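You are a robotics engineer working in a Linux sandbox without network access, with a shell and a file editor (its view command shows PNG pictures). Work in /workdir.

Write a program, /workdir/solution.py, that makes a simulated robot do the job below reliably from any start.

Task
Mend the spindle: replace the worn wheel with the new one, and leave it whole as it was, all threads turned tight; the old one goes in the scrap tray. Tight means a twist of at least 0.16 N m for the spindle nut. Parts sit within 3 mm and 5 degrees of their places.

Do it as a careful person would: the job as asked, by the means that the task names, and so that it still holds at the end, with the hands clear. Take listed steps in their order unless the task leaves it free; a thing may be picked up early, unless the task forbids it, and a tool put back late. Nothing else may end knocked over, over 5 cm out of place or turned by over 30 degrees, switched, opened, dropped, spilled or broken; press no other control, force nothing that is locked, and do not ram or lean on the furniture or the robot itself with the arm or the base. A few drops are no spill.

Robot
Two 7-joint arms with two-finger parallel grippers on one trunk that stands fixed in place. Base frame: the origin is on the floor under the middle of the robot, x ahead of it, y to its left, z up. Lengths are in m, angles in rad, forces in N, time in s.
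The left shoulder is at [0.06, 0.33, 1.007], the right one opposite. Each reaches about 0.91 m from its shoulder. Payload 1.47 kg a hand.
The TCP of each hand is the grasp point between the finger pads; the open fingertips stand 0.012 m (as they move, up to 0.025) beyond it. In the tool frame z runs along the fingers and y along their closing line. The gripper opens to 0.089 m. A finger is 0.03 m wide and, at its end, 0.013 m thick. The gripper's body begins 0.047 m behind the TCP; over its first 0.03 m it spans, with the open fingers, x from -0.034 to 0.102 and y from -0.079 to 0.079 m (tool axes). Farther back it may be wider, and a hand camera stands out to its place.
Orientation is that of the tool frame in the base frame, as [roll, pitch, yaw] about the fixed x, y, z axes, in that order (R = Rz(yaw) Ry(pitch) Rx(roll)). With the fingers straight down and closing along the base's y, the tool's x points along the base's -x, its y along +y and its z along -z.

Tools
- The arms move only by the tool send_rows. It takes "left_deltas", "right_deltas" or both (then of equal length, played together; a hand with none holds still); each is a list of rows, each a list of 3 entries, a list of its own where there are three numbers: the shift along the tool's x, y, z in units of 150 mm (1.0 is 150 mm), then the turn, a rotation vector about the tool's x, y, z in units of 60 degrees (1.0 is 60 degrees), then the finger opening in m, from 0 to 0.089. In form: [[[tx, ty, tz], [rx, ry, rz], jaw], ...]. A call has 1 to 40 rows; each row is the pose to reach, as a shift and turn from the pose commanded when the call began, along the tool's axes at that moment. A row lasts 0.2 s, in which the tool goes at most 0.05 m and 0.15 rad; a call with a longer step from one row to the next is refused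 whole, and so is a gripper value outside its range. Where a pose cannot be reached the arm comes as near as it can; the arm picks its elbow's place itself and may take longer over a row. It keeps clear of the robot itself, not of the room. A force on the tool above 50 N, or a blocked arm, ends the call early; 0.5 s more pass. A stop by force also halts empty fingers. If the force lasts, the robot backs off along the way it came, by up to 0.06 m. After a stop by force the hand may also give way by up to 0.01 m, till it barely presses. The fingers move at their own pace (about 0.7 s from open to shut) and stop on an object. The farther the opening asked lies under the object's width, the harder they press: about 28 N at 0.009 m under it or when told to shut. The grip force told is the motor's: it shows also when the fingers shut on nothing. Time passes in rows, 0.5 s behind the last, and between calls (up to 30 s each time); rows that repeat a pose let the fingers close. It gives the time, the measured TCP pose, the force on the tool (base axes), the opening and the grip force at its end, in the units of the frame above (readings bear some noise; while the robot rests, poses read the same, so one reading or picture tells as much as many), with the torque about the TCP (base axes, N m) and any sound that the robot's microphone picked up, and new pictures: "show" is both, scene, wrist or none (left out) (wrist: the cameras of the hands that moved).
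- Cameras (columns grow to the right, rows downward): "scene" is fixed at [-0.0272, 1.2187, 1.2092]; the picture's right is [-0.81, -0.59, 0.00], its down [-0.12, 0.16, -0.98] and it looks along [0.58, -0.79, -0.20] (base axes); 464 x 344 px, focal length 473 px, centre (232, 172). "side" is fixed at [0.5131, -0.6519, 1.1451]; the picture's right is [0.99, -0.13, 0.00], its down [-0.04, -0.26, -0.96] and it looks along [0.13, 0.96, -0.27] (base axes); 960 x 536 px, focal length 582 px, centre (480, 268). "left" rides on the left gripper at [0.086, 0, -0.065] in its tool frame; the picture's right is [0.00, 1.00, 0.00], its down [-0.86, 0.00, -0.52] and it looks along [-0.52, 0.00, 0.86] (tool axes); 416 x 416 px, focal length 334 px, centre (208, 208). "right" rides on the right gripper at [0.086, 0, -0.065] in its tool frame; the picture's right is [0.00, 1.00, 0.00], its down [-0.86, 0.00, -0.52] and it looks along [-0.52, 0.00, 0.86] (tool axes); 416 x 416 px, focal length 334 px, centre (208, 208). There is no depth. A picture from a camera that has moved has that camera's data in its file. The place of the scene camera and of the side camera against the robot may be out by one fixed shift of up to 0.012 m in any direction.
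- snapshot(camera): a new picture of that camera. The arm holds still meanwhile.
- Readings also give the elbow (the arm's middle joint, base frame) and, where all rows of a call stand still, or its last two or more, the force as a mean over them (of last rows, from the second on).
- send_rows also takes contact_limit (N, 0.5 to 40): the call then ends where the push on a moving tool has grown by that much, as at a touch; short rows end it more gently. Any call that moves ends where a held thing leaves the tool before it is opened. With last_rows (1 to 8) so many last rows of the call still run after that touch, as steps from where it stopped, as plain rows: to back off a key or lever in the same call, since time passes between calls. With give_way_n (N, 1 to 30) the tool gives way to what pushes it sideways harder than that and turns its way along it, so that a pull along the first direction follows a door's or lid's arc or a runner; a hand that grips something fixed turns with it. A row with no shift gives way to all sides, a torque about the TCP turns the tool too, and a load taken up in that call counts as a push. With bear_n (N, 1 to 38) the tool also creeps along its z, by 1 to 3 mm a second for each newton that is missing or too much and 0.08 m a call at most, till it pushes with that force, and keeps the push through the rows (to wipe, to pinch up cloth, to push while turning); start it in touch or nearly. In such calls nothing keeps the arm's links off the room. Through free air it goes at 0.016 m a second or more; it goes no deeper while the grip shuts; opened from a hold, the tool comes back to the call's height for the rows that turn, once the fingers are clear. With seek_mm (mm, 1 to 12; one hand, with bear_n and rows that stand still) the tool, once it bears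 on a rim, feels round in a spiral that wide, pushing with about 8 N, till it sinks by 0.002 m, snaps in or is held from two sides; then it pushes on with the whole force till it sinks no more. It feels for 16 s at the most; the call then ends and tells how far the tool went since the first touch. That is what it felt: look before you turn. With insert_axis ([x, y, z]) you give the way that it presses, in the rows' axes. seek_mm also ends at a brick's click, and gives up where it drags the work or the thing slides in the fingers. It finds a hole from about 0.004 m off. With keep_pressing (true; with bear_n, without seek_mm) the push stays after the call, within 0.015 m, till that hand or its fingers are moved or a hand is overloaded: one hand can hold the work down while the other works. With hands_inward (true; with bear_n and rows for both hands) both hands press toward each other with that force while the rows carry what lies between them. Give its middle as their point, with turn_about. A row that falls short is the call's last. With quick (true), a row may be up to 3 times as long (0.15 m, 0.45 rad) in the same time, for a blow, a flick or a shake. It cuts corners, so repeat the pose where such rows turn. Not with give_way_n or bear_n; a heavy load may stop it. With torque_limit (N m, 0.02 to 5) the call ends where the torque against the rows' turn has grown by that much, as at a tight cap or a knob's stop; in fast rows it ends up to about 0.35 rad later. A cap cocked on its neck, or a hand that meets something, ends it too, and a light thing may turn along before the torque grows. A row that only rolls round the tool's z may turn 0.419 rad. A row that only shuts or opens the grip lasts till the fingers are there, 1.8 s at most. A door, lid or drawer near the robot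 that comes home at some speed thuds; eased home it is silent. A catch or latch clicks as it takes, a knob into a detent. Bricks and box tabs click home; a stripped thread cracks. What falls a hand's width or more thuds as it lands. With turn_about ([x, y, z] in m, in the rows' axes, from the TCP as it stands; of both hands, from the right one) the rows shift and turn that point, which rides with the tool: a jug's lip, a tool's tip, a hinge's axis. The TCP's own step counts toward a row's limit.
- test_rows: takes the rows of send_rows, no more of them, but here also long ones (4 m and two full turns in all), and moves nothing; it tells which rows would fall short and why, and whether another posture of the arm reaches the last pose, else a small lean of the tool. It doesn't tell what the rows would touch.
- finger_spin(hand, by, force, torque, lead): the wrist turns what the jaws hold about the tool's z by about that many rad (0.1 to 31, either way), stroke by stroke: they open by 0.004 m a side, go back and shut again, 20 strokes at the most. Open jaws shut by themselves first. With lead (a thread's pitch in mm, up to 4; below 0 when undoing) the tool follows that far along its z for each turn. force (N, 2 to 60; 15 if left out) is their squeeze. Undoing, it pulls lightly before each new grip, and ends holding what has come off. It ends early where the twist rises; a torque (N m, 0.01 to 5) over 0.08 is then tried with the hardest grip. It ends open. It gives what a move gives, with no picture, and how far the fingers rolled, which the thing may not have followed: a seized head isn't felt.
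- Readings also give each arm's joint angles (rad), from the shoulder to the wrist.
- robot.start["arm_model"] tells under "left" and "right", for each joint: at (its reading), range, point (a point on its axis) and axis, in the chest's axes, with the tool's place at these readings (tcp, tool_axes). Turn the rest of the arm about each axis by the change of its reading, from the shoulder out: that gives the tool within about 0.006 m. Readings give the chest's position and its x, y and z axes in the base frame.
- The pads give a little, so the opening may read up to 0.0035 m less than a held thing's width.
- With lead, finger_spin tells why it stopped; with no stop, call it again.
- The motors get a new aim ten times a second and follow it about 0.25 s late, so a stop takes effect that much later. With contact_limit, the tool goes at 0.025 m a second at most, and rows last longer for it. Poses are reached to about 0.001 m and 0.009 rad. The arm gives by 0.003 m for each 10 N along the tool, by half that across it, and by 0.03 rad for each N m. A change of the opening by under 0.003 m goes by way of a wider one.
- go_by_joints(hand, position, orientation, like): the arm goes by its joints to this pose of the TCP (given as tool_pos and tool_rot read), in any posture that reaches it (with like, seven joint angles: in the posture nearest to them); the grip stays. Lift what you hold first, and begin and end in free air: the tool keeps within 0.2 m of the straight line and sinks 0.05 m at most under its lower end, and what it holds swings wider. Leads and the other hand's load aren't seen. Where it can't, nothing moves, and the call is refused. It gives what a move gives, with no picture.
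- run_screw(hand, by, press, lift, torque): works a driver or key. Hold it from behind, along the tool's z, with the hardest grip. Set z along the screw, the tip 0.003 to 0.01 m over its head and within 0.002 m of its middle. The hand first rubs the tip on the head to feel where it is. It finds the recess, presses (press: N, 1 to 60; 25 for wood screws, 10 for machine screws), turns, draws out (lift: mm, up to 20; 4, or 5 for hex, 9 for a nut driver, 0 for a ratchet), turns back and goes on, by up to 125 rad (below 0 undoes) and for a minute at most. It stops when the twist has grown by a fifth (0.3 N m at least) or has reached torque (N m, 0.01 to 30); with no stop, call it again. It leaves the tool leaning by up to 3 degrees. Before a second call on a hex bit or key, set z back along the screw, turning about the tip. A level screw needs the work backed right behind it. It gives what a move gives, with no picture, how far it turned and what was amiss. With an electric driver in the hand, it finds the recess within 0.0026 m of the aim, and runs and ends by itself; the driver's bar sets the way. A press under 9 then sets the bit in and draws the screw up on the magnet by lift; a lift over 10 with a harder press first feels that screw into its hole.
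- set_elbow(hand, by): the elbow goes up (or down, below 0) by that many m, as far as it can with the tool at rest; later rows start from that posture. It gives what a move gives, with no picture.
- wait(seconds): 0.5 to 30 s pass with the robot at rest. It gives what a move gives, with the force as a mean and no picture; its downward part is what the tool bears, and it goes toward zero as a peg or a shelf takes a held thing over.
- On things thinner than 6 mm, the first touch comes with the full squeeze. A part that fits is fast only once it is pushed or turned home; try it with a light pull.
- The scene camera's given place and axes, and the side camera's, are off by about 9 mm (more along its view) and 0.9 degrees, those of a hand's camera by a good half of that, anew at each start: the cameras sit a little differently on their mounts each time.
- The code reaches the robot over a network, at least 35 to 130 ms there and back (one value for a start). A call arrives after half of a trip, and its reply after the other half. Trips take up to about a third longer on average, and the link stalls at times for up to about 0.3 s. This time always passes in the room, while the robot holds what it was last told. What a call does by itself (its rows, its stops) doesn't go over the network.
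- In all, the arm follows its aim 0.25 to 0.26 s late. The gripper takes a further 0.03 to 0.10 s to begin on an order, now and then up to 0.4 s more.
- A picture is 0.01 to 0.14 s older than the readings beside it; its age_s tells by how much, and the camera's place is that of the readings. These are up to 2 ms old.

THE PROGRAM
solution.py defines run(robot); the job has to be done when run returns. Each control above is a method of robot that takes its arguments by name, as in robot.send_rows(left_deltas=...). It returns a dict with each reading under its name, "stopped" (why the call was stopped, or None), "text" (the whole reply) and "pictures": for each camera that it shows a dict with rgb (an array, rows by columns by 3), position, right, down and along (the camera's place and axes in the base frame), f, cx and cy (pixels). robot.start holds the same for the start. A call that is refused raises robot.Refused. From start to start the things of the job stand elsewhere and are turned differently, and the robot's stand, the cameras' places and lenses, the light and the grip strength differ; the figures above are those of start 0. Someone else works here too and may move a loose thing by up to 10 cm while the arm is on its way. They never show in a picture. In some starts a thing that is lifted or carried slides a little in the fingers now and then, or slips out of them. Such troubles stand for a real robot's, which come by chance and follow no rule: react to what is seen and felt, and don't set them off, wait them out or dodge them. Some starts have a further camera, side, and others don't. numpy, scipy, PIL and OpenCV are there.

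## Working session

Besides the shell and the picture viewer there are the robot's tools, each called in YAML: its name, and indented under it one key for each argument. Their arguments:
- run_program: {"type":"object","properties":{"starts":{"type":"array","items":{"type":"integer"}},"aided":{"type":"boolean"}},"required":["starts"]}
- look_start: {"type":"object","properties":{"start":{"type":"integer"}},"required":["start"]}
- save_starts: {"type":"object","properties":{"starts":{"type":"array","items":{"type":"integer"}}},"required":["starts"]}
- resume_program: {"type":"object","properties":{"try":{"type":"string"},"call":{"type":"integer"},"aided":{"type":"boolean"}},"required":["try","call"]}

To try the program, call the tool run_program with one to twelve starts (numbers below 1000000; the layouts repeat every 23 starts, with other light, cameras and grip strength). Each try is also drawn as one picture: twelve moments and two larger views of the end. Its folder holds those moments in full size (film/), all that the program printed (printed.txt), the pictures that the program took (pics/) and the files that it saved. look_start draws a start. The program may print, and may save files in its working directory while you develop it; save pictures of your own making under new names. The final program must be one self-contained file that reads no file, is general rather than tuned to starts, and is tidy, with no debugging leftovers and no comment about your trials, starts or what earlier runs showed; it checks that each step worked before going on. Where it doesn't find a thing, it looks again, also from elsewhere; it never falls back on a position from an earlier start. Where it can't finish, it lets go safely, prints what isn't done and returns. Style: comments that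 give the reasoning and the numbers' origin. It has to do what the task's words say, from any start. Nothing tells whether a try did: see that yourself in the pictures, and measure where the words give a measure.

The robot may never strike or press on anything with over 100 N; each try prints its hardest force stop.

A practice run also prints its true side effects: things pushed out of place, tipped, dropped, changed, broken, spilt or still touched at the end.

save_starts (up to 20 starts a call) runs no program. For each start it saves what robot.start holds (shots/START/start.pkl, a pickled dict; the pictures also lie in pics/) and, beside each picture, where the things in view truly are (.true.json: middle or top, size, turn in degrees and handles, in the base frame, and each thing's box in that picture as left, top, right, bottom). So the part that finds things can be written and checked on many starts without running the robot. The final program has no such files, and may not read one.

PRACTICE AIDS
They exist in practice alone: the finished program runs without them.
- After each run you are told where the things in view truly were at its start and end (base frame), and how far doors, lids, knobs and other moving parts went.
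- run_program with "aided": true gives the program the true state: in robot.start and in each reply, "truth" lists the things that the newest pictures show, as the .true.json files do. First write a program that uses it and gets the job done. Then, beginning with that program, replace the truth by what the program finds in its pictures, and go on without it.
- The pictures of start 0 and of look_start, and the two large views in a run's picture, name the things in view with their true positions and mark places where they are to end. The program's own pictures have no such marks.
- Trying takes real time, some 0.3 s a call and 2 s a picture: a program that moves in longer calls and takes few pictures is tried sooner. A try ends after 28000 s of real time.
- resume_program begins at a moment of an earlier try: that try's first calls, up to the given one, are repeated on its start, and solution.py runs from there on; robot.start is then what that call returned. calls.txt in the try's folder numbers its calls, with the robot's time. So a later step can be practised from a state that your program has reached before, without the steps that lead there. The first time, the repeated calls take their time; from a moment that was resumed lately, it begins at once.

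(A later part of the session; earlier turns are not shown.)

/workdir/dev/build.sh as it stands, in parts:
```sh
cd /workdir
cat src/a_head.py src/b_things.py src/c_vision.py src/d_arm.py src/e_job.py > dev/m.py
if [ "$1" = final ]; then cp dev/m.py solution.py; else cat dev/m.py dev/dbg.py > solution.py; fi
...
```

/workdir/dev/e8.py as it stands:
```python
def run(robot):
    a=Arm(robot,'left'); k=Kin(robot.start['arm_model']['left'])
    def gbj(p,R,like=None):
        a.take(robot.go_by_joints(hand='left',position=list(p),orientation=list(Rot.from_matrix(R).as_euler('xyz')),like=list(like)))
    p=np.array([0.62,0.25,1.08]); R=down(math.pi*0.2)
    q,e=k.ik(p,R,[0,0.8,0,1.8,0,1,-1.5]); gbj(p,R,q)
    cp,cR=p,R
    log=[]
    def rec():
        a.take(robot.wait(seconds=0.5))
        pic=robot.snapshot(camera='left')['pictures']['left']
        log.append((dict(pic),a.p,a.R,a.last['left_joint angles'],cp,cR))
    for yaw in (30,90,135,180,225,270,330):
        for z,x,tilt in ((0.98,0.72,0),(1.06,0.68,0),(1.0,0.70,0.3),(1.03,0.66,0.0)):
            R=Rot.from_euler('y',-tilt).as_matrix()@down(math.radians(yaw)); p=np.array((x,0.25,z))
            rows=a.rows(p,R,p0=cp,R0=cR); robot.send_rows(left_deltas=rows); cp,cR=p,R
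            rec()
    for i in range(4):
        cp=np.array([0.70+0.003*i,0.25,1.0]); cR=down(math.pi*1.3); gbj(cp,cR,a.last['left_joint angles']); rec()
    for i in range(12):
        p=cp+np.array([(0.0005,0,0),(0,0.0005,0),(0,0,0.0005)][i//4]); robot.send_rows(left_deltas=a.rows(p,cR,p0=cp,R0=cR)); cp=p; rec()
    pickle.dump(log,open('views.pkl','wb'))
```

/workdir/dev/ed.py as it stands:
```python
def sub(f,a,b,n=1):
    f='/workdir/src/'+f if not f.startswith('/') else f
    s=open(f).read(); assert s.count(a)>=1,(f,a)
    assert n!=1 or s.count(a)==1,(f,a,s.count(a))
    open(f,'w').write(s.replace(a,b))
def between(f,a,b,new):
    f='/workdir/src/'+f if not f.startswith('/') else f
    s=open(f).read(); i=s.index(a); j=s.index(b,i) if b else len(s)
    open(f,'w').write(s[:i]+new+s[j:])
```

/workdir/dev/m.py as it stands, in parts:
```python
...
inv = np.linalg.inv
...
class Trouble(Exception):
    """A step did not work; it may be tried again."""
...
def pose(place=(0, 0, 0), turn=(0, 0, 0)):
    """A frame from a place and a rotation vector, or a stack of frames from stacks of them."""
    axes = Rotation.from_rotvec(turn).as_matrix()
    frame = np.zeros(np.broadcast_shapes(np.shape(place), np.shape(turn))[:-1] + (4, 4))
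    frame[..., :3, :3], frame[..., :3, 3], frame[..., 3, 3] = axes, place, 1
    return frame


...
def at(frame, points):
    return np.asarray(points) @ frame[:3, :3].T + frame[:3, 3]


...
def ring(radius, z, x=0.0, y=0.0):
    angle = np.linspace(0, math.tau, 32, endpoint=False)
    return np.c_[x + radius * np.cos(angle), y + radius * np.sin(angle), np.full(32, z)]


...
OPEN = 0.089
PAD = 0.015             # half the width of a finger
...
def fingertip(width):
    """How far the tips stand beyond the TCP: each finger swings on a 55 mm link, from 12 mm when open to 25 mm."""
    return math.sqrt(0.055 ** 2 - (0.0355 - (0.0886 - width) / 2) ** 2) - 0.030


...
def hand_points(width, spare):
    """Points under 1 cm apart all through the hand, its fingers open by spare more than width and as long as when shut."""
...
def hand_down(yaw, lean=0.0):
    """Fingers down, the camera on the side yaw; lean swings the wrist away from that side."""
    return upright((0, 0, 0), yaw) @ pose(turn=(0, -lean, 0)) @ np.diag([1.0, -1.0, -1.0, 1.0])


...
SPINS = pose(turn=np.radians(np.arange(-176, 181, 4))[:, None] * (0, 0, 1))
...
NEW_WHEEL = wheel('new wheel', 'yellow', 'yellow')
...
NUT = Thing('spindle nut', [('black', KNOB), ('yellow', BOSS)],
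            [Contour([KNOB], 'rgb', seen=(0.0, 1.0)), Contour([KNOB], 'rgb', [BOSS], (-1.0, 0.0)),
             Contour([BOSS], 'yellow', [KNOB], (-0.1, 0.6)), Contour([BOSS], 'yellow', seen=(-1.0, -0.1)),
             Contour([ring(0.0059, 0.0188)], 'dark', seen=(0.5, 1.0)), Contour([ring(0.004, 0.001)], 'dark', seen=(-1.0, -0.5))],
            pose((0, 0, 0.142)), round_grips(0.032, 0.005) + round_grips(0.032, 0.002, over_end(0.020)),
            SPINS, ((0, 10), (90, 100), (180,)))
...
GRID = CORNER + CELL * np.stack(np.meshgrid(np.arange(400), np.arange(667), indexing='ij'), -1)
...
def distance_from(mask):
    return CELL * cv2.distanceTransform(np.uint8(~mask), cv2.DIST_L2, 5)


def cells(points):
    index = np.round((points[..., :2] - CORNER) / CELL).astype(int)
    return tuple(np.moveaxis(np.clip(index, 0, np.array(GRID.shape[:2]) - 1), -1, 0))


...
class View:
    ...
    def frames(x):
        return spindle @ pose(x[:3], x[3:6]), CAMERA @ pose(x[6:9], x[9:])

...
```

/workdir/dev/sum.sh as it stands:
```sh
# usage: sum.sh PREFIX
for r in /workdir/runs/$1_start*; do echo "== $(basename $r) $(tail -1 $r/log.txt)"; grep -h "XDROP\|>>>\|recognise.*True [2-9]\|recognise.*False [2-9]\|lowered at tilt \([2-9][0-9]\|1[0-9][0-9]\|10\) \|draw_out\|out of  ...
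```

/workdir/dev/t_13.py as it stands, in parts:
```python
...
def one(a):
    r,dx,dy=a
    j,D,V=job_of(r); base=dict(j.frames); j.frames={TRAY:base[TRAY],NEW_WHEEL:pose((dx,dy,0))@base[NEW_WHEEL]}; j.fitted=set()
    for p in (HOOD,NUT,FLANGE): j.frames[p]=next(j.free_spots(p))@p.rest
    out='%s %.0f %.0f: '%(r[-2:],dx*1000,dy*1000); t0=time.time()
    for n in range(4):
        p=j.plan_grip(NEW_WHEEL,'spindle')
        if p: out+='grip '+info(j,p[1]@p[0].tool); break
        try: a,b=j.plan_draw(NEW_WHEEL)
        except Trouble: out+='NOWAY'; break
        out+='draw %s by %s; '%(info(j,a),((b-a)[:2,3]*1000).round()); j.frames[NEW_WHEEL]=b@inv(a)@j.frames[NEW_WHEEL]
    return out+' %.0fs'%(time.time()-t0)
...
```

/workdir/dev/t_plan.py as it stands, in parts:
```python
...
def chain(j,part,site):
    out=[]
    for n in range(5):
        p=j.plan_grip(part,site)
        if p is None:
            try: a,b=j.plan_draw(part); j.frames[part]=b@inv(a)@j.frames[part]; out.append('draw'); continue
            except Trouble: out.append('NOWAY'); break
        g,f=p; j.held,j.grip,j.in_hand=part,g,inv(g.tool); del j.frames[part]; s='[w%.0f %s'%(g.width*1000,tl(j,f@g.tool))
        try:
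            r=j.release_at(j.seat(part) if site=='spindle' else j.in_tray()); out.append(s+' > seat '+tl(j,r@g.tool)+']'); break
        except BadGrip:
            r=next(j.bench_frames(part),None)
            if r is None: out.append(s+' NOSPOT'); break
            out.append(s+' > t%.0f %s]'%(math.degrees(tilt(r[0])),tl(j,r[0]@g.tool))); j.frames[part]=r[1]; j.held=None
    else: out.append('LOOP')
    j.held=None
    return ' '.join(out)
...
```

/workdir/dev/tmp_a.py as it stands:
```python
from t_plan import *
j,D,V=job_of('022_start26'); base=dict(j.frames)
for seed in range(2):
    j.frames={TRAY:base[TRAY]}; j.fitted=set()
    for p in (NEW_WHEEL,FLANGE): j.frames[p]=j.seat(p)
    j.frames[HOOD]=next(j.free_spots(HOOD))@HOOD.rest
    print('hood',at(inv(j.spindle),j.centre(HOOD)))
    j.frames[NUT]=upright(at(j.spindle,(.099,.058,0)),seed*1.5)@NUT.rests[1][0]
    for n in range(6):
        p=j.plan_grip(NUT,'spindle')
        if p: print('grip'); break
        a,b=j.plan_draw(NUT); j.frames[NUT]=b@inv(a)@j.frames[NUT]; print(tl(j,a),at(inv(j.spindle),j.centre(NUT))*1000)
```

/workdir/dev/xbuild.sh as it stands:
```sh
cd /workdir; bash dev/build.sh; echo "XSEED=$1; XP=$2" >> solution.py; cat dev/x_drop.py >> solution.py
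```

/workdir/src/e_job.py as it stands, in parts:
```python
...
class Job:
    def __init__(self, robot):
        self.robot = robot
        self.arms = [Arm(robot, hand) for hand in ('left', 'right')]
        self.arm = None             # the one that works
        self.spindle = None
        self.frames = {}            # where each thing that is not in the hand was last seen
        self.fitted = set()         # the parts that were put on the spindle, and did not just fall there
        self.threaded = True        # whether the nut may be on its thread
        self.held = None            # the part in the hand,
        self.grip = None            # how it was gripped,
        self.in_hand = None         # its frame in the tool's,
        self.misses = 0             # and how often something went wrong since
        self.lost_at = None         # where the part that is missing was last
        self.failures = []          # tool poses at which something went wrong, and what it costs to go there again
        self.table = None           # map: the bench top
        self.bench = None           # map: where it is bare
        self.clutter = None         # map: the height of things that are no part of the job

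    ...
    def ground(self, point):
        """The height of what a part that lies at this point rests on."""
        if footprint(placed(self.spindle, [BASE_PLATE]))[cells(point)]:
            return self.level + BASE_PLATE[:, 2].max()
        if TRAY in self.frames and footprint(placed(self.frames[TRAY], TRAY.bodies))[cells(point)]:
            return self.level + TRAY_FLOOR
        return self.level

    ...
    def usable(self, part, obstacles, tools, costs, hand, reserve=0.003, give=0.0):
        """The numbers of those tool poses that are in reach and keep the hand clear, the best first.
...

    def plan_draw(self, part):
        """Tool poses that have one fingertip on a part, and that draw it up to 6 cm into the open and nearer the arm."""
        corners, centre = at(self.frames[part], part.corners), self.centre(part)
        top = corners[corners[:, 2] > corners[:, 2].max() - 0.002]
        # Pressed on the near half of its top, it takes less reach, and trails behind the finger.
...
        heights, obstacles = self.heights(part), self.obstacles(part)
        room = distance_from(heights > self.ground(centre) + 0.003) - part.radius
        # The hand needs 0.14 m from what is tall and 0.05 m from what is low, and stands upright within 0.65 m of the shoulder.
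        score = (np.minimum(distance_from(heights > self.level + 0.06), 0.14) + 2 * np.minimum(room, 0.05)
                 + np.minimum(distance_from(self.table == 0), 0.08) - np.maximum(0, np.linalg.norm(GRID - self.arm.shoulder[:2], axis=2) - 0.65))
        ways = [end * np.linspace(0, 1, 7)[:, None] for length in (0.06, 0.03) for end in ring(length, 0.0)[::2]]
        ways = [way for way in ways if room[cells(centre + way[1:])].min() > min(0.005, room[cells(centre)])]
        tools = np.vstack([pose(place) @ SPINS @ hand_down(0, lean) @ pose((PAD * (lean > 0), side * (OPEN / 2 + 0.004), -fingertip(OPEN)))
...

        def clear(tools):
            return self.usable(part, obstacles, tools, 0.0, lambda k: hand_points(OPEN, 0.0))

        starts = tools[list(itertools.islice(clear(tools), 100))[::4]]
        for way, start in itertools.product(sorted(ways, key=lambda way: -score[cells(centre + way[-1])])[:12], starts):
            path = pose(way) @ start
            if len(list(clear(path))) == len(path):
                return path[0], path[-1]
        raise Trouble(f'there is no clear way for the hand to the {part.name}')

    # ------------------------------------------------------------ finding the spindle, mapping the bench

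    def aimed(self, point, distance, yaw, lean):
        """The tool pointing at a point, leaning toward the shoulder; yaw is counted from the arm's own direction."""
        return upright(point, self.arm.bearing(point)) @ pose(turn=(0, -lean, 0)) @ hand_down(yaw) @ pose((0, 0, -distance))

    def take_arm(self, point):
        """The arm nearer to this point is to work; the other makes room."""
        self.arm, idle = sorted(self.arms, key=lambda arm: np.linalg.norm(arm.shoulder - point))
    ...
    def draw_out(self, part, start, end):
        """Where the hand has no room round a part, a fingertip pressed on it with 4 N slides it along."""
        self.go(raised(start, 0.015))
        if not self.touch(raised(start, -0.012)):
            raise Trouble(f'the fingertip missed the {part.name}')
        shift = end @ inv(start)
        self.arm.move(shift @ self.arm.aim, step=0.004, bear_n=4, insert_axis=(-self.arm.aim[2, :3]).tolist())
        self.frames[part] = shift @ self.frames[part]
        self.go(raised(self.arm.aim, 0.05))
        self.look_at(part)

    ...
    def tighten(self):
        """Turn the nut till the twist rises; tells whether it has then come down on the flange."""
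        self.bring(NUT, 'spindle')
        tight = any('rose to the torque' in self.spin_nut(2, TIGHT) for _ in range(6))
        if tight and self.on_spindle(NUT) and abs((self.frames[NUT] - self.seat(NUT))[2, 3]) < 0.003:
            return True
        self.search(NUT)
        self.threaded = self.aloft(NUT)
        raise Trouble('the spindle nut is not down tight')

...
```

```bash
cd /workdir/dev && python3 - <<'E'
from ed import *
between('e_job.py',"    def plan_draw(self, part):","    # ------------------------------------------------------------ finding the spindle",'''    def plan_draw(self, part):
        """Two tool poses that have one fingertip on a part, and that draw it 2 to 6 cm into the open and nearer the arm."""
        corners, centre = at(self.frames[part], part.corners), self.centre(part)
        top = corners[corners[:, 2] > corners[:, 2].max() - 0.002]
        # Pressed on the near half of its top, it takes less reach.
        place = 0.4 * top.mean(0) + 0.6 * top[np.linalg.norm(top - self.arm.shoulder, axis=1).argmin()]
        heights, obstacles = self.heights(part), self.obstacles(part)
        room = distance_from(heights > self.ground(centre) + 0.003) - part.radius
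        # The hand needs 0.14 m from what is tall and 0.05 m from what is low, and stands upright within 0.65 m of the shoulder.
        score = (np.minimum(distance_from(heights > self.level + 0.06), 0.14) + np.minimum(room, 0.05)
                 + np.minimum(distance_from(self.table == 0), 0.08)
                 - np.maximum(0, np.linalg.norm(GRID - self.arm.shoulder[:2], axis=2) - 0.65))
        for earlier in self.drawn_from:
            score[np.linalg.norm(GRID - earlier[:2], axis=2) < 0.03] -= 0.1
        shifts = ring(0.01, 0.0)[::2, None] * np.arange(1, 7)[:, None]
        tools = np.vstack([pose(place) @ SPINS @ hand_down(0, lean) @ pose((PAD * (lean > 0), side * (OPEN / 2 + 0.004), -fingertip(OPEN)))
                           for lean in np.radians(np.arange(0, 66, 5)) for side in (-1, 1)])

        def clear(tools):
            return self.usable(part, obstacles, tools, 0.0, lambda k: hand_points(OPEN, 0.0))

        options = []
        for rank, k in itertools.islice(enumerate(clear(tools)), 0, 60, 4):
            free = room[cells(centre + shifts)] > min(0.005, room[cells(centre)])
            free &= np.isin(np.arange(free.size), list(clear(pose(shifts.reshape(-1, 3)) @ tools[k]))).reshape(free.shape)
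            # A way ends at its first step that is not free; a clumsier pose has to gain more.
            for shift in shifts[:, 1:][np.logical_and.accumulate(free, 1)[:, 1:]]:
                options.append((score[cells(centre + shift)] - 0.001 * rank, tools[k], pose(shift) @ tools[k]))
        if not options:
            raise Trouble(f'there is no clear way for the hand to the {part.name}')
        return max(options, key=lambda option: option[0])[1:]

''')
sub('e_job.py',"        self.table = None  ","        self.drawn_from = []        # places where the hand had no room round a part\n        self.table = None  ")
sub('e_job.py',"        shift = end @ inv(start)\n","        self.drawn_from.append(self.centre(part))\n        shift = end @ inv(start)\n")
sub('/workdir/dev/t_13.py',"j.frames[NEW_WHEEL]=b@inv(a)","j.drawn_from.append(j.centre(NEW_WHEEL)); j.frames[NEW_WHEEL]=b@inv(a)")
sub('/workdir/dev/t_plan.py',"j.frames[part]=b@inv(a)","j.drawn_from.append(j.centre(part)); j.frames[part]=b@inv(a)")
sub('/workdir/dev/t_plan.py',"j.fitted=set()","j.fitted=set(); j.drawn_from=[]")
sub('/workdir/dev/tmp_a.py',"j.frames[NUT]=b@inv(a)","j.drawn_from.append(j.centre(NUT)); j.frames[NUT]=b@inv(a)")
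sub('/workdir/dev/tmp_a.py',"j.fitted=set()","j.fitted=set(); j.drawn_from=[]")
sub('/workdir/dev/tmp_a.py',"range(6)","range(12)")
E
bash build.sh; OMP_NUM_THREADS=1 python3 tmp_a.py; OMP_NUM_THREADS=1 python3 t_13.py | cut -c1-170; bash xbuild.sh 1 "{'dust hood':0.12,'spindle nut':0.1}"
```

```text
1764 solution.py
hood [-0.03  0.2   0.02]
y-52 l60 [ 99.13 118.    16.  ]
y12 l15 [ 76.3  173.48  16.  ]
grip
hood [-0.03  0.2   0.02]
y-52 l55 [ 99.13 118.    16.  ]
y8 l15 [ 76.3  173.48  16.  ]
y-0 l15 [ 76.34 193.48  16.  ]
y-8 l10 [ 57.88 201.18  16.  ]
y-0 l10 [ 57.93 221.18  16.  ]
y-0 l10 [ 76.42 228.79  16.  ]
y-0 l15 [ 53.59 284.28  16.  ]
grip
13 0 0: draw y13 l65 slack 22 clear 95 by [ 0. 60.]; grip y16 l45 slack 14 clear 89 2s
13 0 0: draw y13 l65 slack 22 clear 94 by [ 0. 60.]; grip y18 l45 slack 17 clear 84 2s
t5 0 0: grip y45 l45 slack 16 clear 155 0s
51 0 0: grip y59 l40 slack 14 clear 128 0s
13 50 0: NOWAY 0s
13 35 35: grip y16 l65 slack 6 clear 73 0s
13 0 50: grip y12 l50 slack 16 clear 93 0s
13 -35 35: draw y29 l30 slack 25 clear 92 by [-23.  55.]; grip y24 l25 slack 31 clear 112 4s
13 -50 0: NOWAY 4s
13 -35 -35: draw y73 l30 slack 21 clear 84 by [-23. -55.]; draw y49 l20 slack 37 clear 101 by [-15. -37.]; grip y20 l15 slack 30 clear 97 7s
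13 -0 -50: draw y53 l30 slack 13 clear 67 by [-11. -28.]; grip y68 l30 slack 16 clear 79 1s
13 35 -35: NOWAY 0s
13 3 -3: draw y17 l55 slack 22 clear 70 by [ 0. 60.]; grip y16 l50 slack 19 clear 87 1s
13 -3 -3: draw y13 l55 slack 18 clear 81 by [ 0. 50.]; grip y8 l55 slack 16 clear 108 2s
13 10 -10: draw y9 l65 slack 5 clear 92 by [-23.  55.]; grip y4 l55 slack 17 clear 121 1s
13 20 0: draw y21 l65 slack 21 clear 66 by [-23.  55.]; grip y16 l45 slack 18 clear 86 1s
13 0 -20: NOWAY 1s
1764 solution.py
```

run_program:
  starts: [6,13,36,59,28,9,11,16,18,20]
  aided: true

```text
start 6: the program ran to its end; ended at 759 s after 319 calls; force stops 0; side effects: none; picture: runs/028_start6/film.png
truly, at the start (base frame, m): backing flange middle [0.705, 0.25, 0.82], turned -90.0 degrees; sanding drum middle [0.705, 0.25, 0.834], turned -90.0 degrees; spacer middle [0.705, 0.25, 0.849], turned -90.0 degrees; new wheel middle [0.586, 0.352, 0.748], turned -52.0 degrees; clamp flange middle [0.705, 0.25, 0.876], turned -90.0 degrees; spindle nut middle [0.705, 0.25, 0.892], turned -90.0 degrees; dust hood middle [0.718, 0.25, 0.909], turned -90.0 degrees; worn wheel middle [0.705, 0.25, 0.863], turned -90.0 degrees; scrap top [0.645, -0.05, 0.744], turned -90.0 degrees
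truly, at the end (base frame, m): backing flange middle [0.705, 0.25, 0.82], turned -90.0 degrees; sanding drum middle [0.705, 0.25, 0.834], turned -90.0 degrees; spacer middle [0.705, 0.25, 0.849], turned -90.0 degrees; new wheel middle [0.705, 0.25, 0.863], turned -50.0 degrees; clamp flange middle [0.705, 0.25, 0.876], turned -112.0 degrees; spindle nut middle [0.705, 0.25, 0.892], turned -87.0 degrees; dust hood middle [0.718, 0.25, 0.909], turned -90.0 degrees; worn wheel middle [0.643, -0.051, 0.752], turned -89.0 degrees; scrap top [0.645, -0.05, 0.744], turned -90.0 degrees
Trying again: the dust hood slipped out of the fingers.

start 13: the program ran to its end; ended at 1820 s after 1219 calls; force stops 0; side effects: rh worn was dropped, not set down; picture: runs/028_start13/film.png
truly, at the start (base frame, m): backing flange middle [0.711, -0.286, 0.82], turned -135.0 degrees; sanding drum middle [0.711, -0.286, 0.834], turned -135.0 degrees; new wheel middle [0.882, -0.285, 0.748], turned -138.0 degrees; clamp flange middle [0.711, -0.286, 0.876], turned -135.0 degrees; spindle nut middle [0.711, -0.286, 0.892], turned -135.0 degrees; dust hood middle [0.72, -0.295, 0.909], turned -135.0 degrees; worn wheel middle [0.711, -0.286, 0.863], turned -135.0 degrees; scrap top [0.456, -0.456, 0.744], turned -135.0 degrees; scrap tray middle [0.456, -0.456, 0.755], turned -135.0 degrees
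truly, at the end (base frame, m): backing flange middle [0.711, -0.286, 0.82], turned -135.0 degrees; sanding drum middle [0.711, -0.286, 0.834], turned -135.0 degrees; new wheel middle [0.711, -0.286, 0.863], turned -154.0 degrees; clamp flange middle [0.711, -0.286, 0.876], turned -134.0 degrees; spindle nut middle [0.711, -0.286, 0.892], turned 49.0 degrees; dust hood middle [0.72, -0.295, 0.909], turned -135.0 degrees; worn wheel middle [0.455, -0.455, 0.752], turned -177.0 degrees; scrap top [0.456, -0.456, 0.744], turned -135.0 degrees
 not reach where it is to go.
Trying again: the arm does not reach where it is to go.
Trying again: the arm does not reach where it is to go.
Trying again: the arm does not reach where it is to go.
Trying again: the arm does not reach where it is to go.
Trying again: the arm does not reach where it is to go.
Trying again: the arm does not reach where it is to go.
Trying again: the arm does not reach where it is to go.
Trying again: the arm does not reach where it is to go.
Trying again: the arm does not reach where it is to go.
Trying again: the arm does not reach where it is to go.
Trying again: the arm does not reach where it is to go.
Trying again: the arm does not reach where it is to go.
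Trying again: the arm does not reach where it is to go.
Trying again: the arm does not reach where it is to go.
Trying again: the arm does not reach where it is to go.
Trying again: the arm does not reach where it is to go.
Setting it down for a new grip: the hold on the dust hood is not good enough to fit it.
Setting it down for a new grip: the hold on the dust hood is not good enough to fit it.
Setting it down for a new grip: the hold on the dust hood is not good enough to fit it.
Setting it down for a new grip: the hold on the dust hood is not good enough to fit it.
Trying again: the arm does not reach where it is to go.
Trying again: the arm does not reach where it is to go.
Trying again: the arm does not reach where it is to go.
Trying again: the arm does not reach where it is to go.
Trying again: the arm does not reach where it is to go.
Trying again: the arm does not reach where it is to go.
Trying again: the arm does not reach where it is to go.
Trying again: the arm does not reach where it is to go.
Trying again: the arm does not reach where it is to go.
Trying again: the arm does not reach where it is to go.
Trying again: the arm does not reach where it is to go.
Trying again: the arm does not reach where it is to go.
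Trying again: the arm does not reach where it is to go.
Trying again: the arm does not reach where it is to go.
Trying again: the arm does not reach where it is to go.
Trying again: the arm does not reach where it is to go.
Trying again: the arm does not reach where it is to go.
Trying again: the arm does not reach where it is to go.
Trying again: the arm does not reach where it is to go.
Trying again: the arm does not reach where it is to go.
Stopped: the worn wheel could not be brought to the tray.
Not done: leave the worn wheel in the tray.

start 36: the program ran to its end; ended at 935 s after 416 calls; force stops 0; side effects: none; picture: runs/028_start36/film.png
truly, at the start (base frame, m): backing flange middle [0.711, -0.286, 0.82], turned -135.0 degrees; sanding drum middle [0.711, -0.286, 0.834], turned -135.0 degrees; spacer middle [0.711, -0.286, 0.849], turned -135.0 degrees; new wheel middle [0.882, -0.285, 0.748], turned -138.0 degrees; clamp flange middle [0.711, -0.286, 0.876], turned -135.0 degrees; spindle nut middle [0.711, -0.286, 0.892], turned -135.0 degrees; dust hood middle [0.72, -0.295, 0.909], turned -135.0 degrees; worn wheel middle [0.711, -0.286, 0.863], turned -135.0 degrees; scrap top [0.456, -0.456, 0.744], turned -135.0 degrees
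truly, at the end (base frame, m): backing flange middle [0.711, -0.286, 0.82], turned -135.0 degrees; sanding drum middle [0.711, -0.286, 0.834], turned -135.0 degrees; spacer middle [0.711, -0.286, 0.849], turned -135.0 degrees; new wheel middle [0.711, -0.286, 0.863], turned -169.0 degrees; clamp flange middle [0.711, -0.286, 0.876], turned -100.0 degrees; spindle nut middle [0.711, -0.286, 0.892], turned -147.0 degrees; dust hood middle [0.72, -0.295, 0.909], turned -135.0 degrees; worn wheel middle [0.457, -0.457, 0.752], turned -140.0 degrees; scrap top [0.456, -0.456, 0.744], turned -135.0 degrees
Trying again: the clamp flange slipped out of the fingers.
Trying again: the new wheel slipped out of the fingers.
Trying again: the spindle nut slipped out of the fingers.
Trying again: the spindle nut slipped out of the fingers.
Trying again: the spindle nut has slid in the fingers.
Trying again: the dust hood slipped out of the fingers.

start 59: the program ran to its end; ended at 740 s after 321 calls; force stops 0; side effects: none; picture: runs/028_start59/film.png
truly, at the start (base frame, m): backing flange middle [0.711, -0.286, 0.82], turned -135.0 degrees; sanding drum middle [0.711, -0.286, 0.834], turned -135.0 degrees; spacer middle [0.711, -0.286, 0.849], turned -135.0 degrees; new wheel middle [0.882, -0.285, 0.748], turned -138.0 degrees; clamp flange middle [0.711, -0.286, 0.876], turned -135.0 degrees; spindle nut middle [0.711, -0.286, 0.892], turned -135.0 degrees; dust hood middle [0.72, -0.295, 0.909], turned -135.0 degrees; worn wheel middle [0.711, -0.286, 0.863], turned -135.0 degrees; scrap top [0.456, -0.456, 0.744], turned -135.0 degrees; scrap tray middle [0.456, -0.456, 0.755], turned -135.0 degrees
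truly, at the end (base frame, m): backing flange middle [0.71, -0.286, 0.82], turned -135.0 degrees; sanding drum middle [0.71, -0.286, 0.834], turned -135.0 degrees; spacer middle [0.71, -0.286, 0.849], turned -135.0 degrees; new wheel middle [0.711, -0.286, 0.863], turned -149.0 degrees; clamp flange middle [0.711, -0.286, 0.876], turned -133.0 degrees; spindle nut middle [0.711, -0.286, 0.892], turned 121.0 degrees; dust hood middle [0.72, -0.295, 0.909], turned -135.0 degrees; worn wheel middle [0.457, -0.457, 0.752], turned -132.0 degrees; scrap top [0.456, -0.456, 0.744], turned -135.0 degrees
Trying again: the spindle nut slipped out of the fingers.

start 28: the program ran to its end; ended at 902 s after 423 calls; force stops 0; side effects: none; picture: runs/028_start28/film.png
truly, at the start (base frame, m): backing flange middle [0.711, -0.286, 0.82], turned -135.0 degrees; sanding drum middle [0.711, -0.286, 0.834], turned -135.0 degrees; spacer middle [0.711, -0.286, 0.849], turned -135.0 degrees; new wheel middle [0.863, -0.062, 0.748], turned 102.0 degrees; clamp flange middle [0.711, -0.286, 0.876], turned -135.0 degrees; spindle nut middle [0.711, -0.286, 0.892], turned -135.0 degrees; dust hood middle [0.72, -0.295, 0.909], turned -135.0 degrees; worn wheel middle [0.711, -0.286, 0.863], turned -135.0 degrees; scrap top [0.456, -0.456, 0.744], turned -135.0 degrees
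truly, at the end (base frame, m): backing flange middle [0.711, -0.286, 0.82], turned -135.0 degrees; sanding drum middle [0.711, -0.286, 0.834], turned -135.0 degrees; spacer middle [0.711, -0.286, 0.849], turned -135.0 degrees; new wheel middle [0.711, -0.286, 0.863], turned 41.0 degrees; clamp flange middle [0.711, -0.286, 0.876], turned -152.0 degrees; spindle nut middle [0.711, -0.286, 0.892], turned -33.0 degrees; dust hood middle [0.72, -0.295, 0.909], turned -135.0 degrees; worn wheel middle [0.456, -0.455, 0.752], turned -164.0 degrees; scrap top [0.457, -0.456, 0.744], turned -135.0 degrees
Trying again: the dust hood slipped out of the fingers.
Trying again: the worn wheel slipped out of the fingers.
Trying again: the spindle nut slipped out of the fingers.
Trying again: the spindle nut slipped out of the fingers.
Setting it down for a new grip: the grip on the spindle nut does not serve where it is to go.

start 9: the program ran to its end; ended at 769 s after 320 calls; force stops 0; side effects: none; picture: runs/028_start9/film.png
truly, at the start (base frame, m): backing flange middle [0.705, 0.2, 0.82], turned -90.0 degrees; sanding drum middle [0.705, 0.2, 0.834], turned -90.0 degrees; spacer middle [0.705, 0.2, 0.849], turned -90.0 degrees; new wheel middle [0.697, 0.379, 0.748], turned 87.0 degrees; clamp flange middle [0.705, 0.2, 0.876], turned -90.0 degrees; spindle nut middle [0.705, 0.2, 0.892], turned -90.0 degrees; dust hood middle [0.718, 0.2, 0.909], turned -90.0 degrees; worn wheel middle [0.705, 0.2, 0.863], turned -90.0 degrees; scrap top [0.645, -0.1, 0.744], turned -90.0 degrees
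truly, at the end (base frame, m): backing flange middle [0.705, 0.2, 0.82], turned -90.0 degrees; sanding drum middle [0.705, 0.2, 0.834], turned -90.0 degrees; spacer middle [0.705, 0.2, 0.849], turned -90.0 degrees; new wheel middle [0.705, 0.2, 0.863], turned 88.0 degrees; clamp flange middle [0.705, 0.2, 0.876], turned -89.0 degrees; spindle nut middle [0.705, 0.2, 0.892], turned -117.0 degrees; dust hood middle [0.718, 0.2, 0.909], turned -90.0 degrees; worn wheel middle [0.647, -0.101, 0.752], turned -96.0 degrees; scrap top [0.645, -0.1, 0.744], turned -90.0 degrees
Trying again: the clamp flange slipped out of the fingers.
Trying again: the fingers did not shut across the clamp flange.
Trying again: the spindle nut slipped out of the fingers.

start 11: the program ran to its end; ended at 677 s after 283 calls; force stops 0; side effects: none; picture: runs/028_start11/film.png
truly, at the start (base frame, m): backing flange middle [0.705, 0.2, 0.82], turned -90.0 degrees; sanding drum middle [0.705, 0.2, 0.834], turned -90.0 degrees; spacer middle [0.705, 0.2, 0.849], turned -90.0 degrees; new wheel middle [0.581, 0.342, 0.748], turned 21.0 degrees; clamp flange middle [0.705, 0.2, 0.876], turned -90.0 degrees; spindle nut middle [0.705, 0.2, 0.892], turned -90.0 degrees; dust hood middle [0.718, 0.2, 0.909], turned -90.0 degrees; worn wheel middle [0.705, 0.2, 0.863], turned -90.0 degrees; scrap top [0.645, -0.1, 0.744], turned -90.0 degrees
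truly, at the end (base frame, m): backing flange middle [0.705, 0.2, 0.82], turned -90.0 degrees; sanding drum middle [0.705, 0.2, 0.834], turned -90.0 degrees; spacer middle [0.705, 0.2, 0.849], turned -90.0 degrees; new wheel middle [0.705, 0.2, 0.863], turned 23.0 degrees; clamp flange middle [0.705, 0.2, 0.876], turned -91.0 degrees; spindle nut middle [0.705, 0.2, 0.892], turned -62.0 degrees; dust hood middle [0.718, 0.2, 0.909], turned -90.0 degrees; worn wheel middle [0.646, -0.099, 0.752], turned -93.0 degrees; scrap top [0.645, -0.101, 0.744], turned -90.0 degrees
Trying again: the worn wheel slipped out of the fingers.

start 16: the program ran to its end; ended at 825 s after 378 calls; force stops 0; side effects: none; picture: runs/028_start16/film.png
truly, at the start (base frame, m): backing flange middle [0.705, 0.2, 0.82], turned -90.0 degrees; sanding drum middle [0.705, 0.2, 0.834], turned -90.0 degrees; spacer middle [0.705, 0.2, 0.849], turned -90.0 degrees; new wheel middle [0.683, 0.343, 0.748], turned 145.0 degrees; clamp flange middle [0.705, 0.2, 0.876], turned -90.0 degrees; spindle nut middle [0.705, 0.2, 0.892], turned -90.0 degrees; dust hood middle [0.718, 0.2, 0.909], turned -90.0 degrees; worn wheel middle [0.705, 0.2, 0.863], turned -90.0 degrees; scrap top [0.645, -0.1, 0.744], turned -90.0 degrees
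truly, at the end (base frame, m): backing flange middle [0.705, 0.2, 0.82], turned -90.0 degrees; sanding drum middle [0.705, 0.2, 0.834], turned -90.0 degrees; spacer middle [0.705, 0.2, 0.849], turned -90.0 degrees; new wheel middle [0.705, 0.2, 0.863], turned -179.0 degrees; clamp flange middle [0.705, 0.2, 0.876], turned 24.0 degrees; spindle nut middle [0.705, 0.2, 0.892], turned -97.0 degrees; dust hood middle [0.718, 0.2, 0.909], turned -90.0 degrees; worn wheel middle [0.645, -0.101, 0.752], turned -136.0 degrees; scrap top [0.645, -0.1, 0.744], turned -90.0 degrees
Trying again: the clamp flange slipped out of the fingers.
Trying again: the spindle nut slipped out of the fingers.
Trying again: the dust hood slipped out of the fingers.
Setting it down for a new grip: the hold on the dust hood is not good enough to fit it.

start 18: the program ran to its end; ended at 685 s after 281 calls; force stops 0; side effects: rh worn was dropped, not set down; picture: runs/028_start18/film.png
truly, at the start (base frame, m): backing flange middle [0.705, 0.2, 0.82], turned -90.0 degrees; sanding drum middle [0.705, 0.2, 0.834], turned -90.0 degrees; spacer middle [0.705, 0.2, 0.849], turned -90.0 degrees; new wheel middle [0.732, 0.376, 0.748], turned 71.0 degrees; clamp flange middle [0.705, 0.2, 0.876], turned -90.0 degrees; spindle nut middle [0.705, 0.2, 0.892], turned -90.0 degrees; dust hood middle [0.718, 0.2, 0.909], turned -90.0 degrees; worn wheel middle [0.705, 0.2, 0.863], turned -90.0 degrees; scrap top [0.645, -0.1, 0.744], turned -90.0 degrees
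truly, at the end (base frame, m): backing flange middle [0.705, 0.2, 0.82], turned -90.0 degrees; sanding drum middle [0.705, 0.2, 0.834], turned -90.0 degrees; spacer middle [0.705, 0.2, 0.849], turned -90.0 degrees; new wheel middle [0.705, 0.2, 0.863], turned 71.0 degrees; clamp flange middle [0.705, 0.2, 0.876], turned -89.0 degrees; spindle nut middle [0.705, 0.2, 0.892], turned -135.0 degrees; dust hood middle [0.718, 0.2, 0.909], turned -89.0 degrees; worn wheel middle [0.649, -0.084, 0.752], turned -128.0 degrees; scrap top [0.645, -0.1, 0.744], turned -90.0 degrees
Trying again: the spindle nut slipped out of the fingers.
Trying again: the worn wheel slipped out of the fingers.

start 20: the program ran to its end; ended at 709 s after 294 calls; force stops 0; side effects: none; picture: runs/028_start20/film.png
truly, at the start (base frame, m): backing flange middle [0.705, 0.2, 0.82], turned -90.0 degrees; sanding drum middle [0.705, 0.2, 0.834], turned -90.0 degrees; spacer middle [0.705, 0.2, 0.849], turned -90.0 degrees; new wheel middle [0.657, 0.435, 0.748], turned -27.0 degrees; clamp flange middle [0.705, 0.2, 0.876], turned -90.0 degrees; spindle nut middle [0.705, 0.2, 0.892], turned -90.0 degrees; dust hood middle [0.718, 0.2, 0.909], turned -90.0 degrees; worn wheel middle [0.705, 0.2, 0.863], turned -90.0 degrees; scrap top [0.645, -0.1, 0.744], turned -90.0 degrees
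truly, at the end (base frame, m): backing flange middle [0.705, 0.2, 0.82], turned -90.0 degrees; sanding drum middle [0.705, 0.2, 0.834], turned -90.0 degrees; spacer middle [0.705, 0.2, 0.849], turned -90.0 degrees; new wheel middle [0.705, 0.2, 0.863], turned -27.0 degrees; clamp flange middle [0.705, 0.2, 0.876], turned -114.0 degrees; spindle nut middle [0.705, 0.2, 0.892], turned -111.0 degrees; dust hood middle [0.718, 0.2, 0.909], turned -90.0 degrees; worn wheel middle [0.645, -0.102, 0.752], turned -131.0 degrees; scrap top [0.645, -0.1, 0.744], turned -90.0 degrees
Trying again: the new wheel slipped out of the fingers.
```

```bash
cd /workdir && bash dev/sum.sh 028 120 | awk '/does not reach/{n++; if(n>3) next} {print}' | head -120; grep -c leant runs/028*/log.txt | tr '\n' ' '
```

```text
== 028_start11 calls 283 cpu 15
XDROP worn wheel [ -0.8 -0. 203.1]
#130  worn wheel slipped.
== 028_start13 calls 1219 cpu 105
XDROP hood [ 136.4 -382.9 227.7]
#49  hood slipped.
 #70 rec hood  (([ 112.6, -342. , 46.3]), 'err [-0.7 -0.8 0.1]  tilt 114/112.0', 'bench')
XDROP worn wheel [ -58.2 -298.8 186.9]
#139  worn wheel slipped.
 #147 send_rows {} [0.3529, -0.392, 0.9852] 0.0887 [-0.4, -0.1, -0.6] ['right hand out of reach, approached as far as th
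 REFUSED go_by_joints it found no way there; nothing moved
 #149 send_rows {} [0.3531, -0.393, 0.9855] 0.0887 [0.3, 0.2, -0.2] ['right hand out of reach, approached as far as the 
 #150 send_rows {} [0.3531, -0.393, 0.9854] 0.0887 [-0.6, 0.9, -0.6] ['right hand out of reach, approached as far as the
#150  arm does not reach where it is to go.
 #158 send_rows {} [0.3534, -0.3919, 0.9851] 0.0887 [-0.5, -0.4, 0.3] ['right hand out of reach, approached as far as th
 REFUSED go_by_joints it found no way there; nothing moved
 #160 send_rows {} [0.353, -0.3903, 0.9861] 0.0887 [-0.3, -1.1, -0.8] ['right hand out of reach, approached as far as th
 #161 send_rows {} [0.353, -0.3903, 0.986] 0.0887 [0.7, 0.2, -0.2] ['right hand out of reach, approached as far as the a
#161  arm does not reach where it is to go.
 #169 send_rows {} [0.3536, -0.3903, 0.9863] 0.0887 [-0.6, 0.1, 0.1] ['right hand out of reach, approached as far as the
 REFUSED go_by_joints it found no way there; nothing moved
 #171 send_rows {} [0.3538, -0.3903, 0.9864] 0.0887 [-0.6, 0.2, 0.4] ['right hand out of reach, approached as far as the
 #172 send_rows {} [0.3538, -0.3904, 0.9864] 0.0887 [0.6, 0.5, 0.2] ['right hand out of reach, approached as far as the 
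#172  arm does not reach where it is to go.
 #180 send_rows {} [0.3549, -0.3906, 0.984] 0.0887 [-0.2, -0.3, 1.8] ['right hand out of reach, approached as far as the
 REFUSED go_by_joints it found no way there; nothing moved
 #182 send_rows {} [0.3545, -0.391, 0.9857] 0.0887 [0.0, 0.1, 0.0] ['right hand out of reach, approached as far as the a
 #183 send_rows {} [0.355, -0.3912, 0.9857] 0.0887 [0.2, -0.2, 0.3] ['right hand out of reach, approached as far as the 
 #191 send_rows {} [0.3531, -0.3924, 0.9851] 0.0887 [-0.9, 0.0, -0.7] ['right hand out of reach, approached as far as th
 REFUSED go_by_joints it found no way there; nothing moved
 #193 send_rows {} [0.3521, -0.3929, 0.9846] 0.0887 [0.4, -0.3, -0.3] ['right hand out of reach, approached as far as th
 #194 send_rows {} [0.3521, -0.3929, 0.9846] 0.0887 [0.8, -0.5, 0.0] ['right hand out of reach, approached as far as the
 REFUSED go_by_joints it found no way there; nothing moved
 #203 send_rows {} [0.3546, -0.39, 0.9831] 0.0887 [0.9, -0.4, -0.3] ['right hand out of reach, approached as far as the 
 REFUSED go_by_joints it found no way there; nothing moved
 #205 send_rows {} [0.3548, -0.3909, 0.9846] 0.0887 [-0.4, 0.4, 0.0] ['right hand out of reach, approached as far as the
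 #206 send_rows {} [0.3548, -0.3909, 0.9845] 0.0887 [-0.1, -0.5, -0.1] ['right hand out of reach, approached as far as t
 #214 send_rows {} [0.3534, -0.3903, 0.9844] 0.0887 [-0.1, -0.9, 0.7] ['right hand out of reach, approached as far as th
 REFUSED go_by_joints it found no way there; nothing moved
 #216 send_rows {} [0.3536, -0.3907, 0.9843] 0.0887 [0.1, 0.0, 0.0] ['right hand out of reach, approached as far as the 
 #217 send_rows {} [0.3536, -0.3907, 0.9842] 0.0887 [0.4, 0.0, -0.3] ['right hand out of reach, approached as far as the
 REFUSED go_by_joints it found no way there; nothing moved
 #226 send_rows {} [0.3524, -0.3916, 0.9857] 0.0887 [-0.9, 0.0, 0.0] ["right hand out of reach, approached as far as the
 REFUSED go_by_joints it found no way there; nothing moved
 #228 send_rows {} [0.3543, -0.3908, 0.9876] 0.0887 [0.1, 0.5, 0.2] ['right hand out of reach, approached as far as the 
 #229 send_rows {} [0.3543, -0.3908, 0.9875] 0.0887 [0.4, -0.1, 1.3] ['right hand out of reach, approached as far as the
 #237 send_rows {} [0.3537, -0.3907, 0.9864] 0.0887 [-0.6, 0.2, 0.5] ['right hand out of reach, approached as far as the
 REFUSED go_by_joints it found no way there; nothing moved
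 #239 send_rows {} [0.354, -0.3907, 0.9867] 0.0887 [0.3, 0.7, 0.1] ['right hand out of reach, approached as far as the a
 #240 send_rows {} [0.354, -0.3907, 0.9866] 0.0887 [0.6, -0.2, -0.2] ['right hand out of reach, approached as far as the
 #248 send_rows {} [0.3536, -0.3906, 0.9851] 0.0887 [-0.1, -0.5, 0.0] ['right hand out of reach, approached as far as th
 REFUSED go_by_joints it found no way there; nothing moved
 #250 send_rows {} [0.3538, -0.3908, 0.9856] 0.0887 [0.3, 0.6, -0.3] ['right hand out of reach, approached as far as the
 #251 send_rows {} [0.3538, -0.3907, 0.9856] 0.0887 [-0.4, 1.2, -0.1] ['right hand out of reach, approached as far as th
 #259 send_rows {} [0.3533, -0.3913, 0.9855] 0.0887 [-1.0, -0.8, -0.3] ['right hand out of reach, approached as far as t
 REFUSED go_by_joints it found no way there; nothing moved
 #261 send_rows {} [0.3522, -0.3903, 0.9861] 0.0887 [0.1, 0.0, -0.5] ['right hand out of reach, approached as far as the
 #262 send_rows {} [0.3521, -0.3903, 0.9861] 0.0887 [-0.5, 0.0, 0.0] ['right hand out of reach, approached as far as the
 #270 send_rows {} [0.3532, -0.3911, 0.9847] 0.0887 [-0.8, 1.2, 0.2] ['right hand out of reach, approached as far as the
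 REFUSED go_by_joints it found no way there; nothing moved
 #272 send_rows {} [0.3526, -0.391, 0.9842] 0.0887 [0.9, -0.2, -0.1] ['right hand out of reach, approached as far as the
 #273 send_rows {} [0.3526, -0.391, 0.9841] 0.0887 [0.7, 0.3, 1.3] ['right hand out of reach, approached as far as the a
 REFUSED go_by_joints it found no way there; nothing moved
 #282 send_rows {} [0.3532, -0.3921, 0.9856] 0.0887 [0.1, -0.7, -0.4] ['right hand out of reach, approached as far as th
 REFUSED go_by_joints it found no way there; nothing moved
 #284 send_rows {} [0.3531, -0.3917, 0.986] 0.0887 [-0.5, -0.4, 1.2] ['right hand out of reach, approached as far as the
 #285 send_rows {} [0.3531, -0.3918, 0.986] 0.0887 [0.9, -0.2, 0.0] ['right hand out of reach, approached as far as the 
 #293 send_rows {} [0.3551, -0.3904, 0.9861] 0.0887 [-0.3, 0.3, 0.3] ['right hand out of reach, approached as far as the
 REFUSED go_by_joints it found no way there; nothing moved
 #295 send_rows {} [0.3549, -0.3901, 0.9862] 0.0887 [-0.8, -0.2, -0.1] ['right hand out of reach, approached as far as t
 #296 send_rows {} [0.3549, -0.3901, 0.9862] 0.0887 [0.3, 0.4, -0.3] ['right hand out of reach, approached as far as the
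 #304 send_rows {} [0.3533, -0.3916, 0.9848] 0.0887 [1.0, -0.1, 0.5] ['right hand out of reach, approached as far as the
 REFUSED go_by_joints it found no way there; nothing moved
 #306 send_rows {} [0.3537, -0.3926, 0.9865] 0.0887 [0.3, 1.4, 1.1] ['right hand out of reach, approached as far as the 
 #307 send_rows {} [0.3537, -0.3926, 0.9864] 0.0887 [0.7, -0.9, 0.3] ['right hand out of reach, approached as far as the
 #315 send_rows {} [0.3525, -0.3915, 0.9835] 0.0887 [-1.0, -0.1, 0.2] ['right hand out of reach, approached as far as th
 REFUSED go_by_joints it found no way there; nothing moved
 #317 send_rows {} [0.3527, -0.3916, 0.984] 0.0887 [0.5, 0.2, 0.8] ['right hand out of reach, approached as far as the a
 #318 send_rows {} [0.3527, -0.3916, 0.9839] 0.0887 [-0.1, 0.3, 0.5] ['right hand out of reach, approached as far as the
 REFUSED go_by_joints it found no way there; nothing moved
 #327 send_rows {} [0.3533, -0.3931, 0.984] 0.0887 [-0.7, 0.3, -0.3] ['right hand out of reach, approached as far as the
 REFUSED go_by_joints it found no way there; nothing moved
 #329 send_rows {} [0.3547, -0.3936, 0.9819] 0.0887 [-0.4, -0.6, 0.3] ['right hand out of reach, approached as far as th
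 #330 send_rows {} [0.3548, -0.3937, 0.982] 0.0887 [-0.9, -0.4, -0.3] ['right hand out of reach, approached as far as th
 #338 send_rows {} [0.3544, -0.3927, 0.9849] 0.0887 [-0.9, -0.3, 0.5] ['right hand out of reach, approached as far as th
 REFUSED go_by_joints it found no way there; nothing moved
 #340 send_rows {} [0.3545, -0.3927, 0.9849] 0.0887 [0.4, 0.6, 0.0] ['right hand out of reach, approached as far as the 
 #341 send_rows {} [0.3545, -0.3927, 0.985] 0.0887 [-0.4, 0.0, 0.0] ['right hand out of reach, approached as far as the 
 #349 send_rows {} [0.3541, -0.3903, 0.984] 0.0887 [-1.0, -0.6, -0.1] ['right hand out of reach, approached as far as th
 REFUSED go_by_joints it found no way there; nothing moved
 #351 send_rows {} [0.3544, -0.3902, 0.9849] 0.0887 [0.7, -0.1, -0.6] ['right hand out of reach, approached as far as th
 #352 send_rows {} [0.3544, -0.3902, 0.9849] 0.0887 [0.3, 0.8, 0.1] ['right hand out of reach, approached as far as the 
#360 draw_out ['new wheel']
#466 REGRIP: the hold on the hood is not good enough to fit it.
 lowered at tilt 114 yaw 60 lean 4 camdown
#491 REGRIP: the hold on the hood is not good enough to fit it.
 lowered at tilt 114 yaw 60 lean 1
#516 REGRIP: the hold on the hood is not good enough to fit it.
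 lowered at tilt 114 yaw 60 lean 1
#541 REGRIP: the hold on the hood is not good enough to fit it.
 #577 rec hood  (([ 116.3, -356.4, 16.7]), 'err [ 0.6 -0.1 1.3]  tilt 17/17.7', 'bench')
 #618 rec worn wheel  (([ -44.6, -252.1, 14.8]), 'err [45.4 23.1 2.1]  tilt 0/65.1', 'tray')
 #623 send_rows {} [0.379, -0.3823, 0.9859] 0.04 [0.0, 0.1, 0.9] ["right hand out of reach, approached as far as the arm
 REFUSED go_by_joints it found no way there; nothing moved
 #625 send_rows {} [0.3791, -0.3821, 0.9857] 0.04 [0.4, 0.8, 0.2] ["right hand out of reach, approached as far as the ar
 #626 send_rows {} [0.3791, -0.3822, 0.9858] 0.04 [-0.1, 0.5, -0.1] ["right hand out of reach, approached as far as the 
 #649 rec worn wheel  (([ -59.5, -299.1, 14.1]), 'err [1.6 0.5 1.4]  tilt 0/0.7', 'tray')
 #654 send_rows {} [0.3519, -0.3916, 0.9877] 0.0886 [-0.1, -0.1, -0.5] ["right hand out of reach, approached as far as t
 REFUSED go_by_joints it found no way there; nothing moved
 #656 send_rows {} [0.3518, -0.3916, 0.9876] 0.0886 [0.5, 0.8, -0.1] ['right hand out of reach, approached as far as the
 #657 send_rows {} [0.3518, -0.3916, 0.9876] 0.0886 [-0.1, -0.4, 0.1] ['right hand out of reach, approached as far as th
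 REFUSED go_by_joints it found no way there; nothing moved
 #681 rec worn wheel  (([ -60.4, -298.8, 12.1]), 'err [ 1.1 1.4 -0.5]  tilt 0/1.7', 'tray')
 #686 send_rows {} [0.3511, -0.3901, 0.9883] 0.0886 [0.5, 0.3, 0.2] ['right hand out of reach, approached as far as the 
 REFUSED go_by_joints it found no way there; nothing moved
 #688 send_rows {} [0.3513, -0.3902, 0.9885] 0.0886 [-1.1, 0.6, 0.1] ['right hand out of reach, approached as far as the
 #689 send_rows {} [0.3513, -0.3902, 0.9884] 0.0886 [0.0, -0.2, 0.0] ['right hand out of reach, approached as far as the
 #712 rec worn wheel  (([ -59.6, -299.4, 13.5]), 'err [1.3 0.4 0.8]  tilt 0/0.4', 'tray')
 #717 send_rows {} [0.3526, -0.3926, 0.9877] 0.0886 [0.3, 0.4, 0.7] ["right hand out of reach, approached as far as the 
 REFUSED go_by_joints it found no way there; nothing moved
runs/028_start11/log.txt:0 runs/028_start13/log.txt:0 runs/028_start16/log.txt:0 runs/028_start18/log.txt:0 runs/028_start20/log.txt:0 runs/028_start28/log.txt:0 runs/028_start36/log.txt:0 runs/028_start59/log.txt:0 runs/028_start6/log.txt:0 runs/028_start9/log.txt:0 
```

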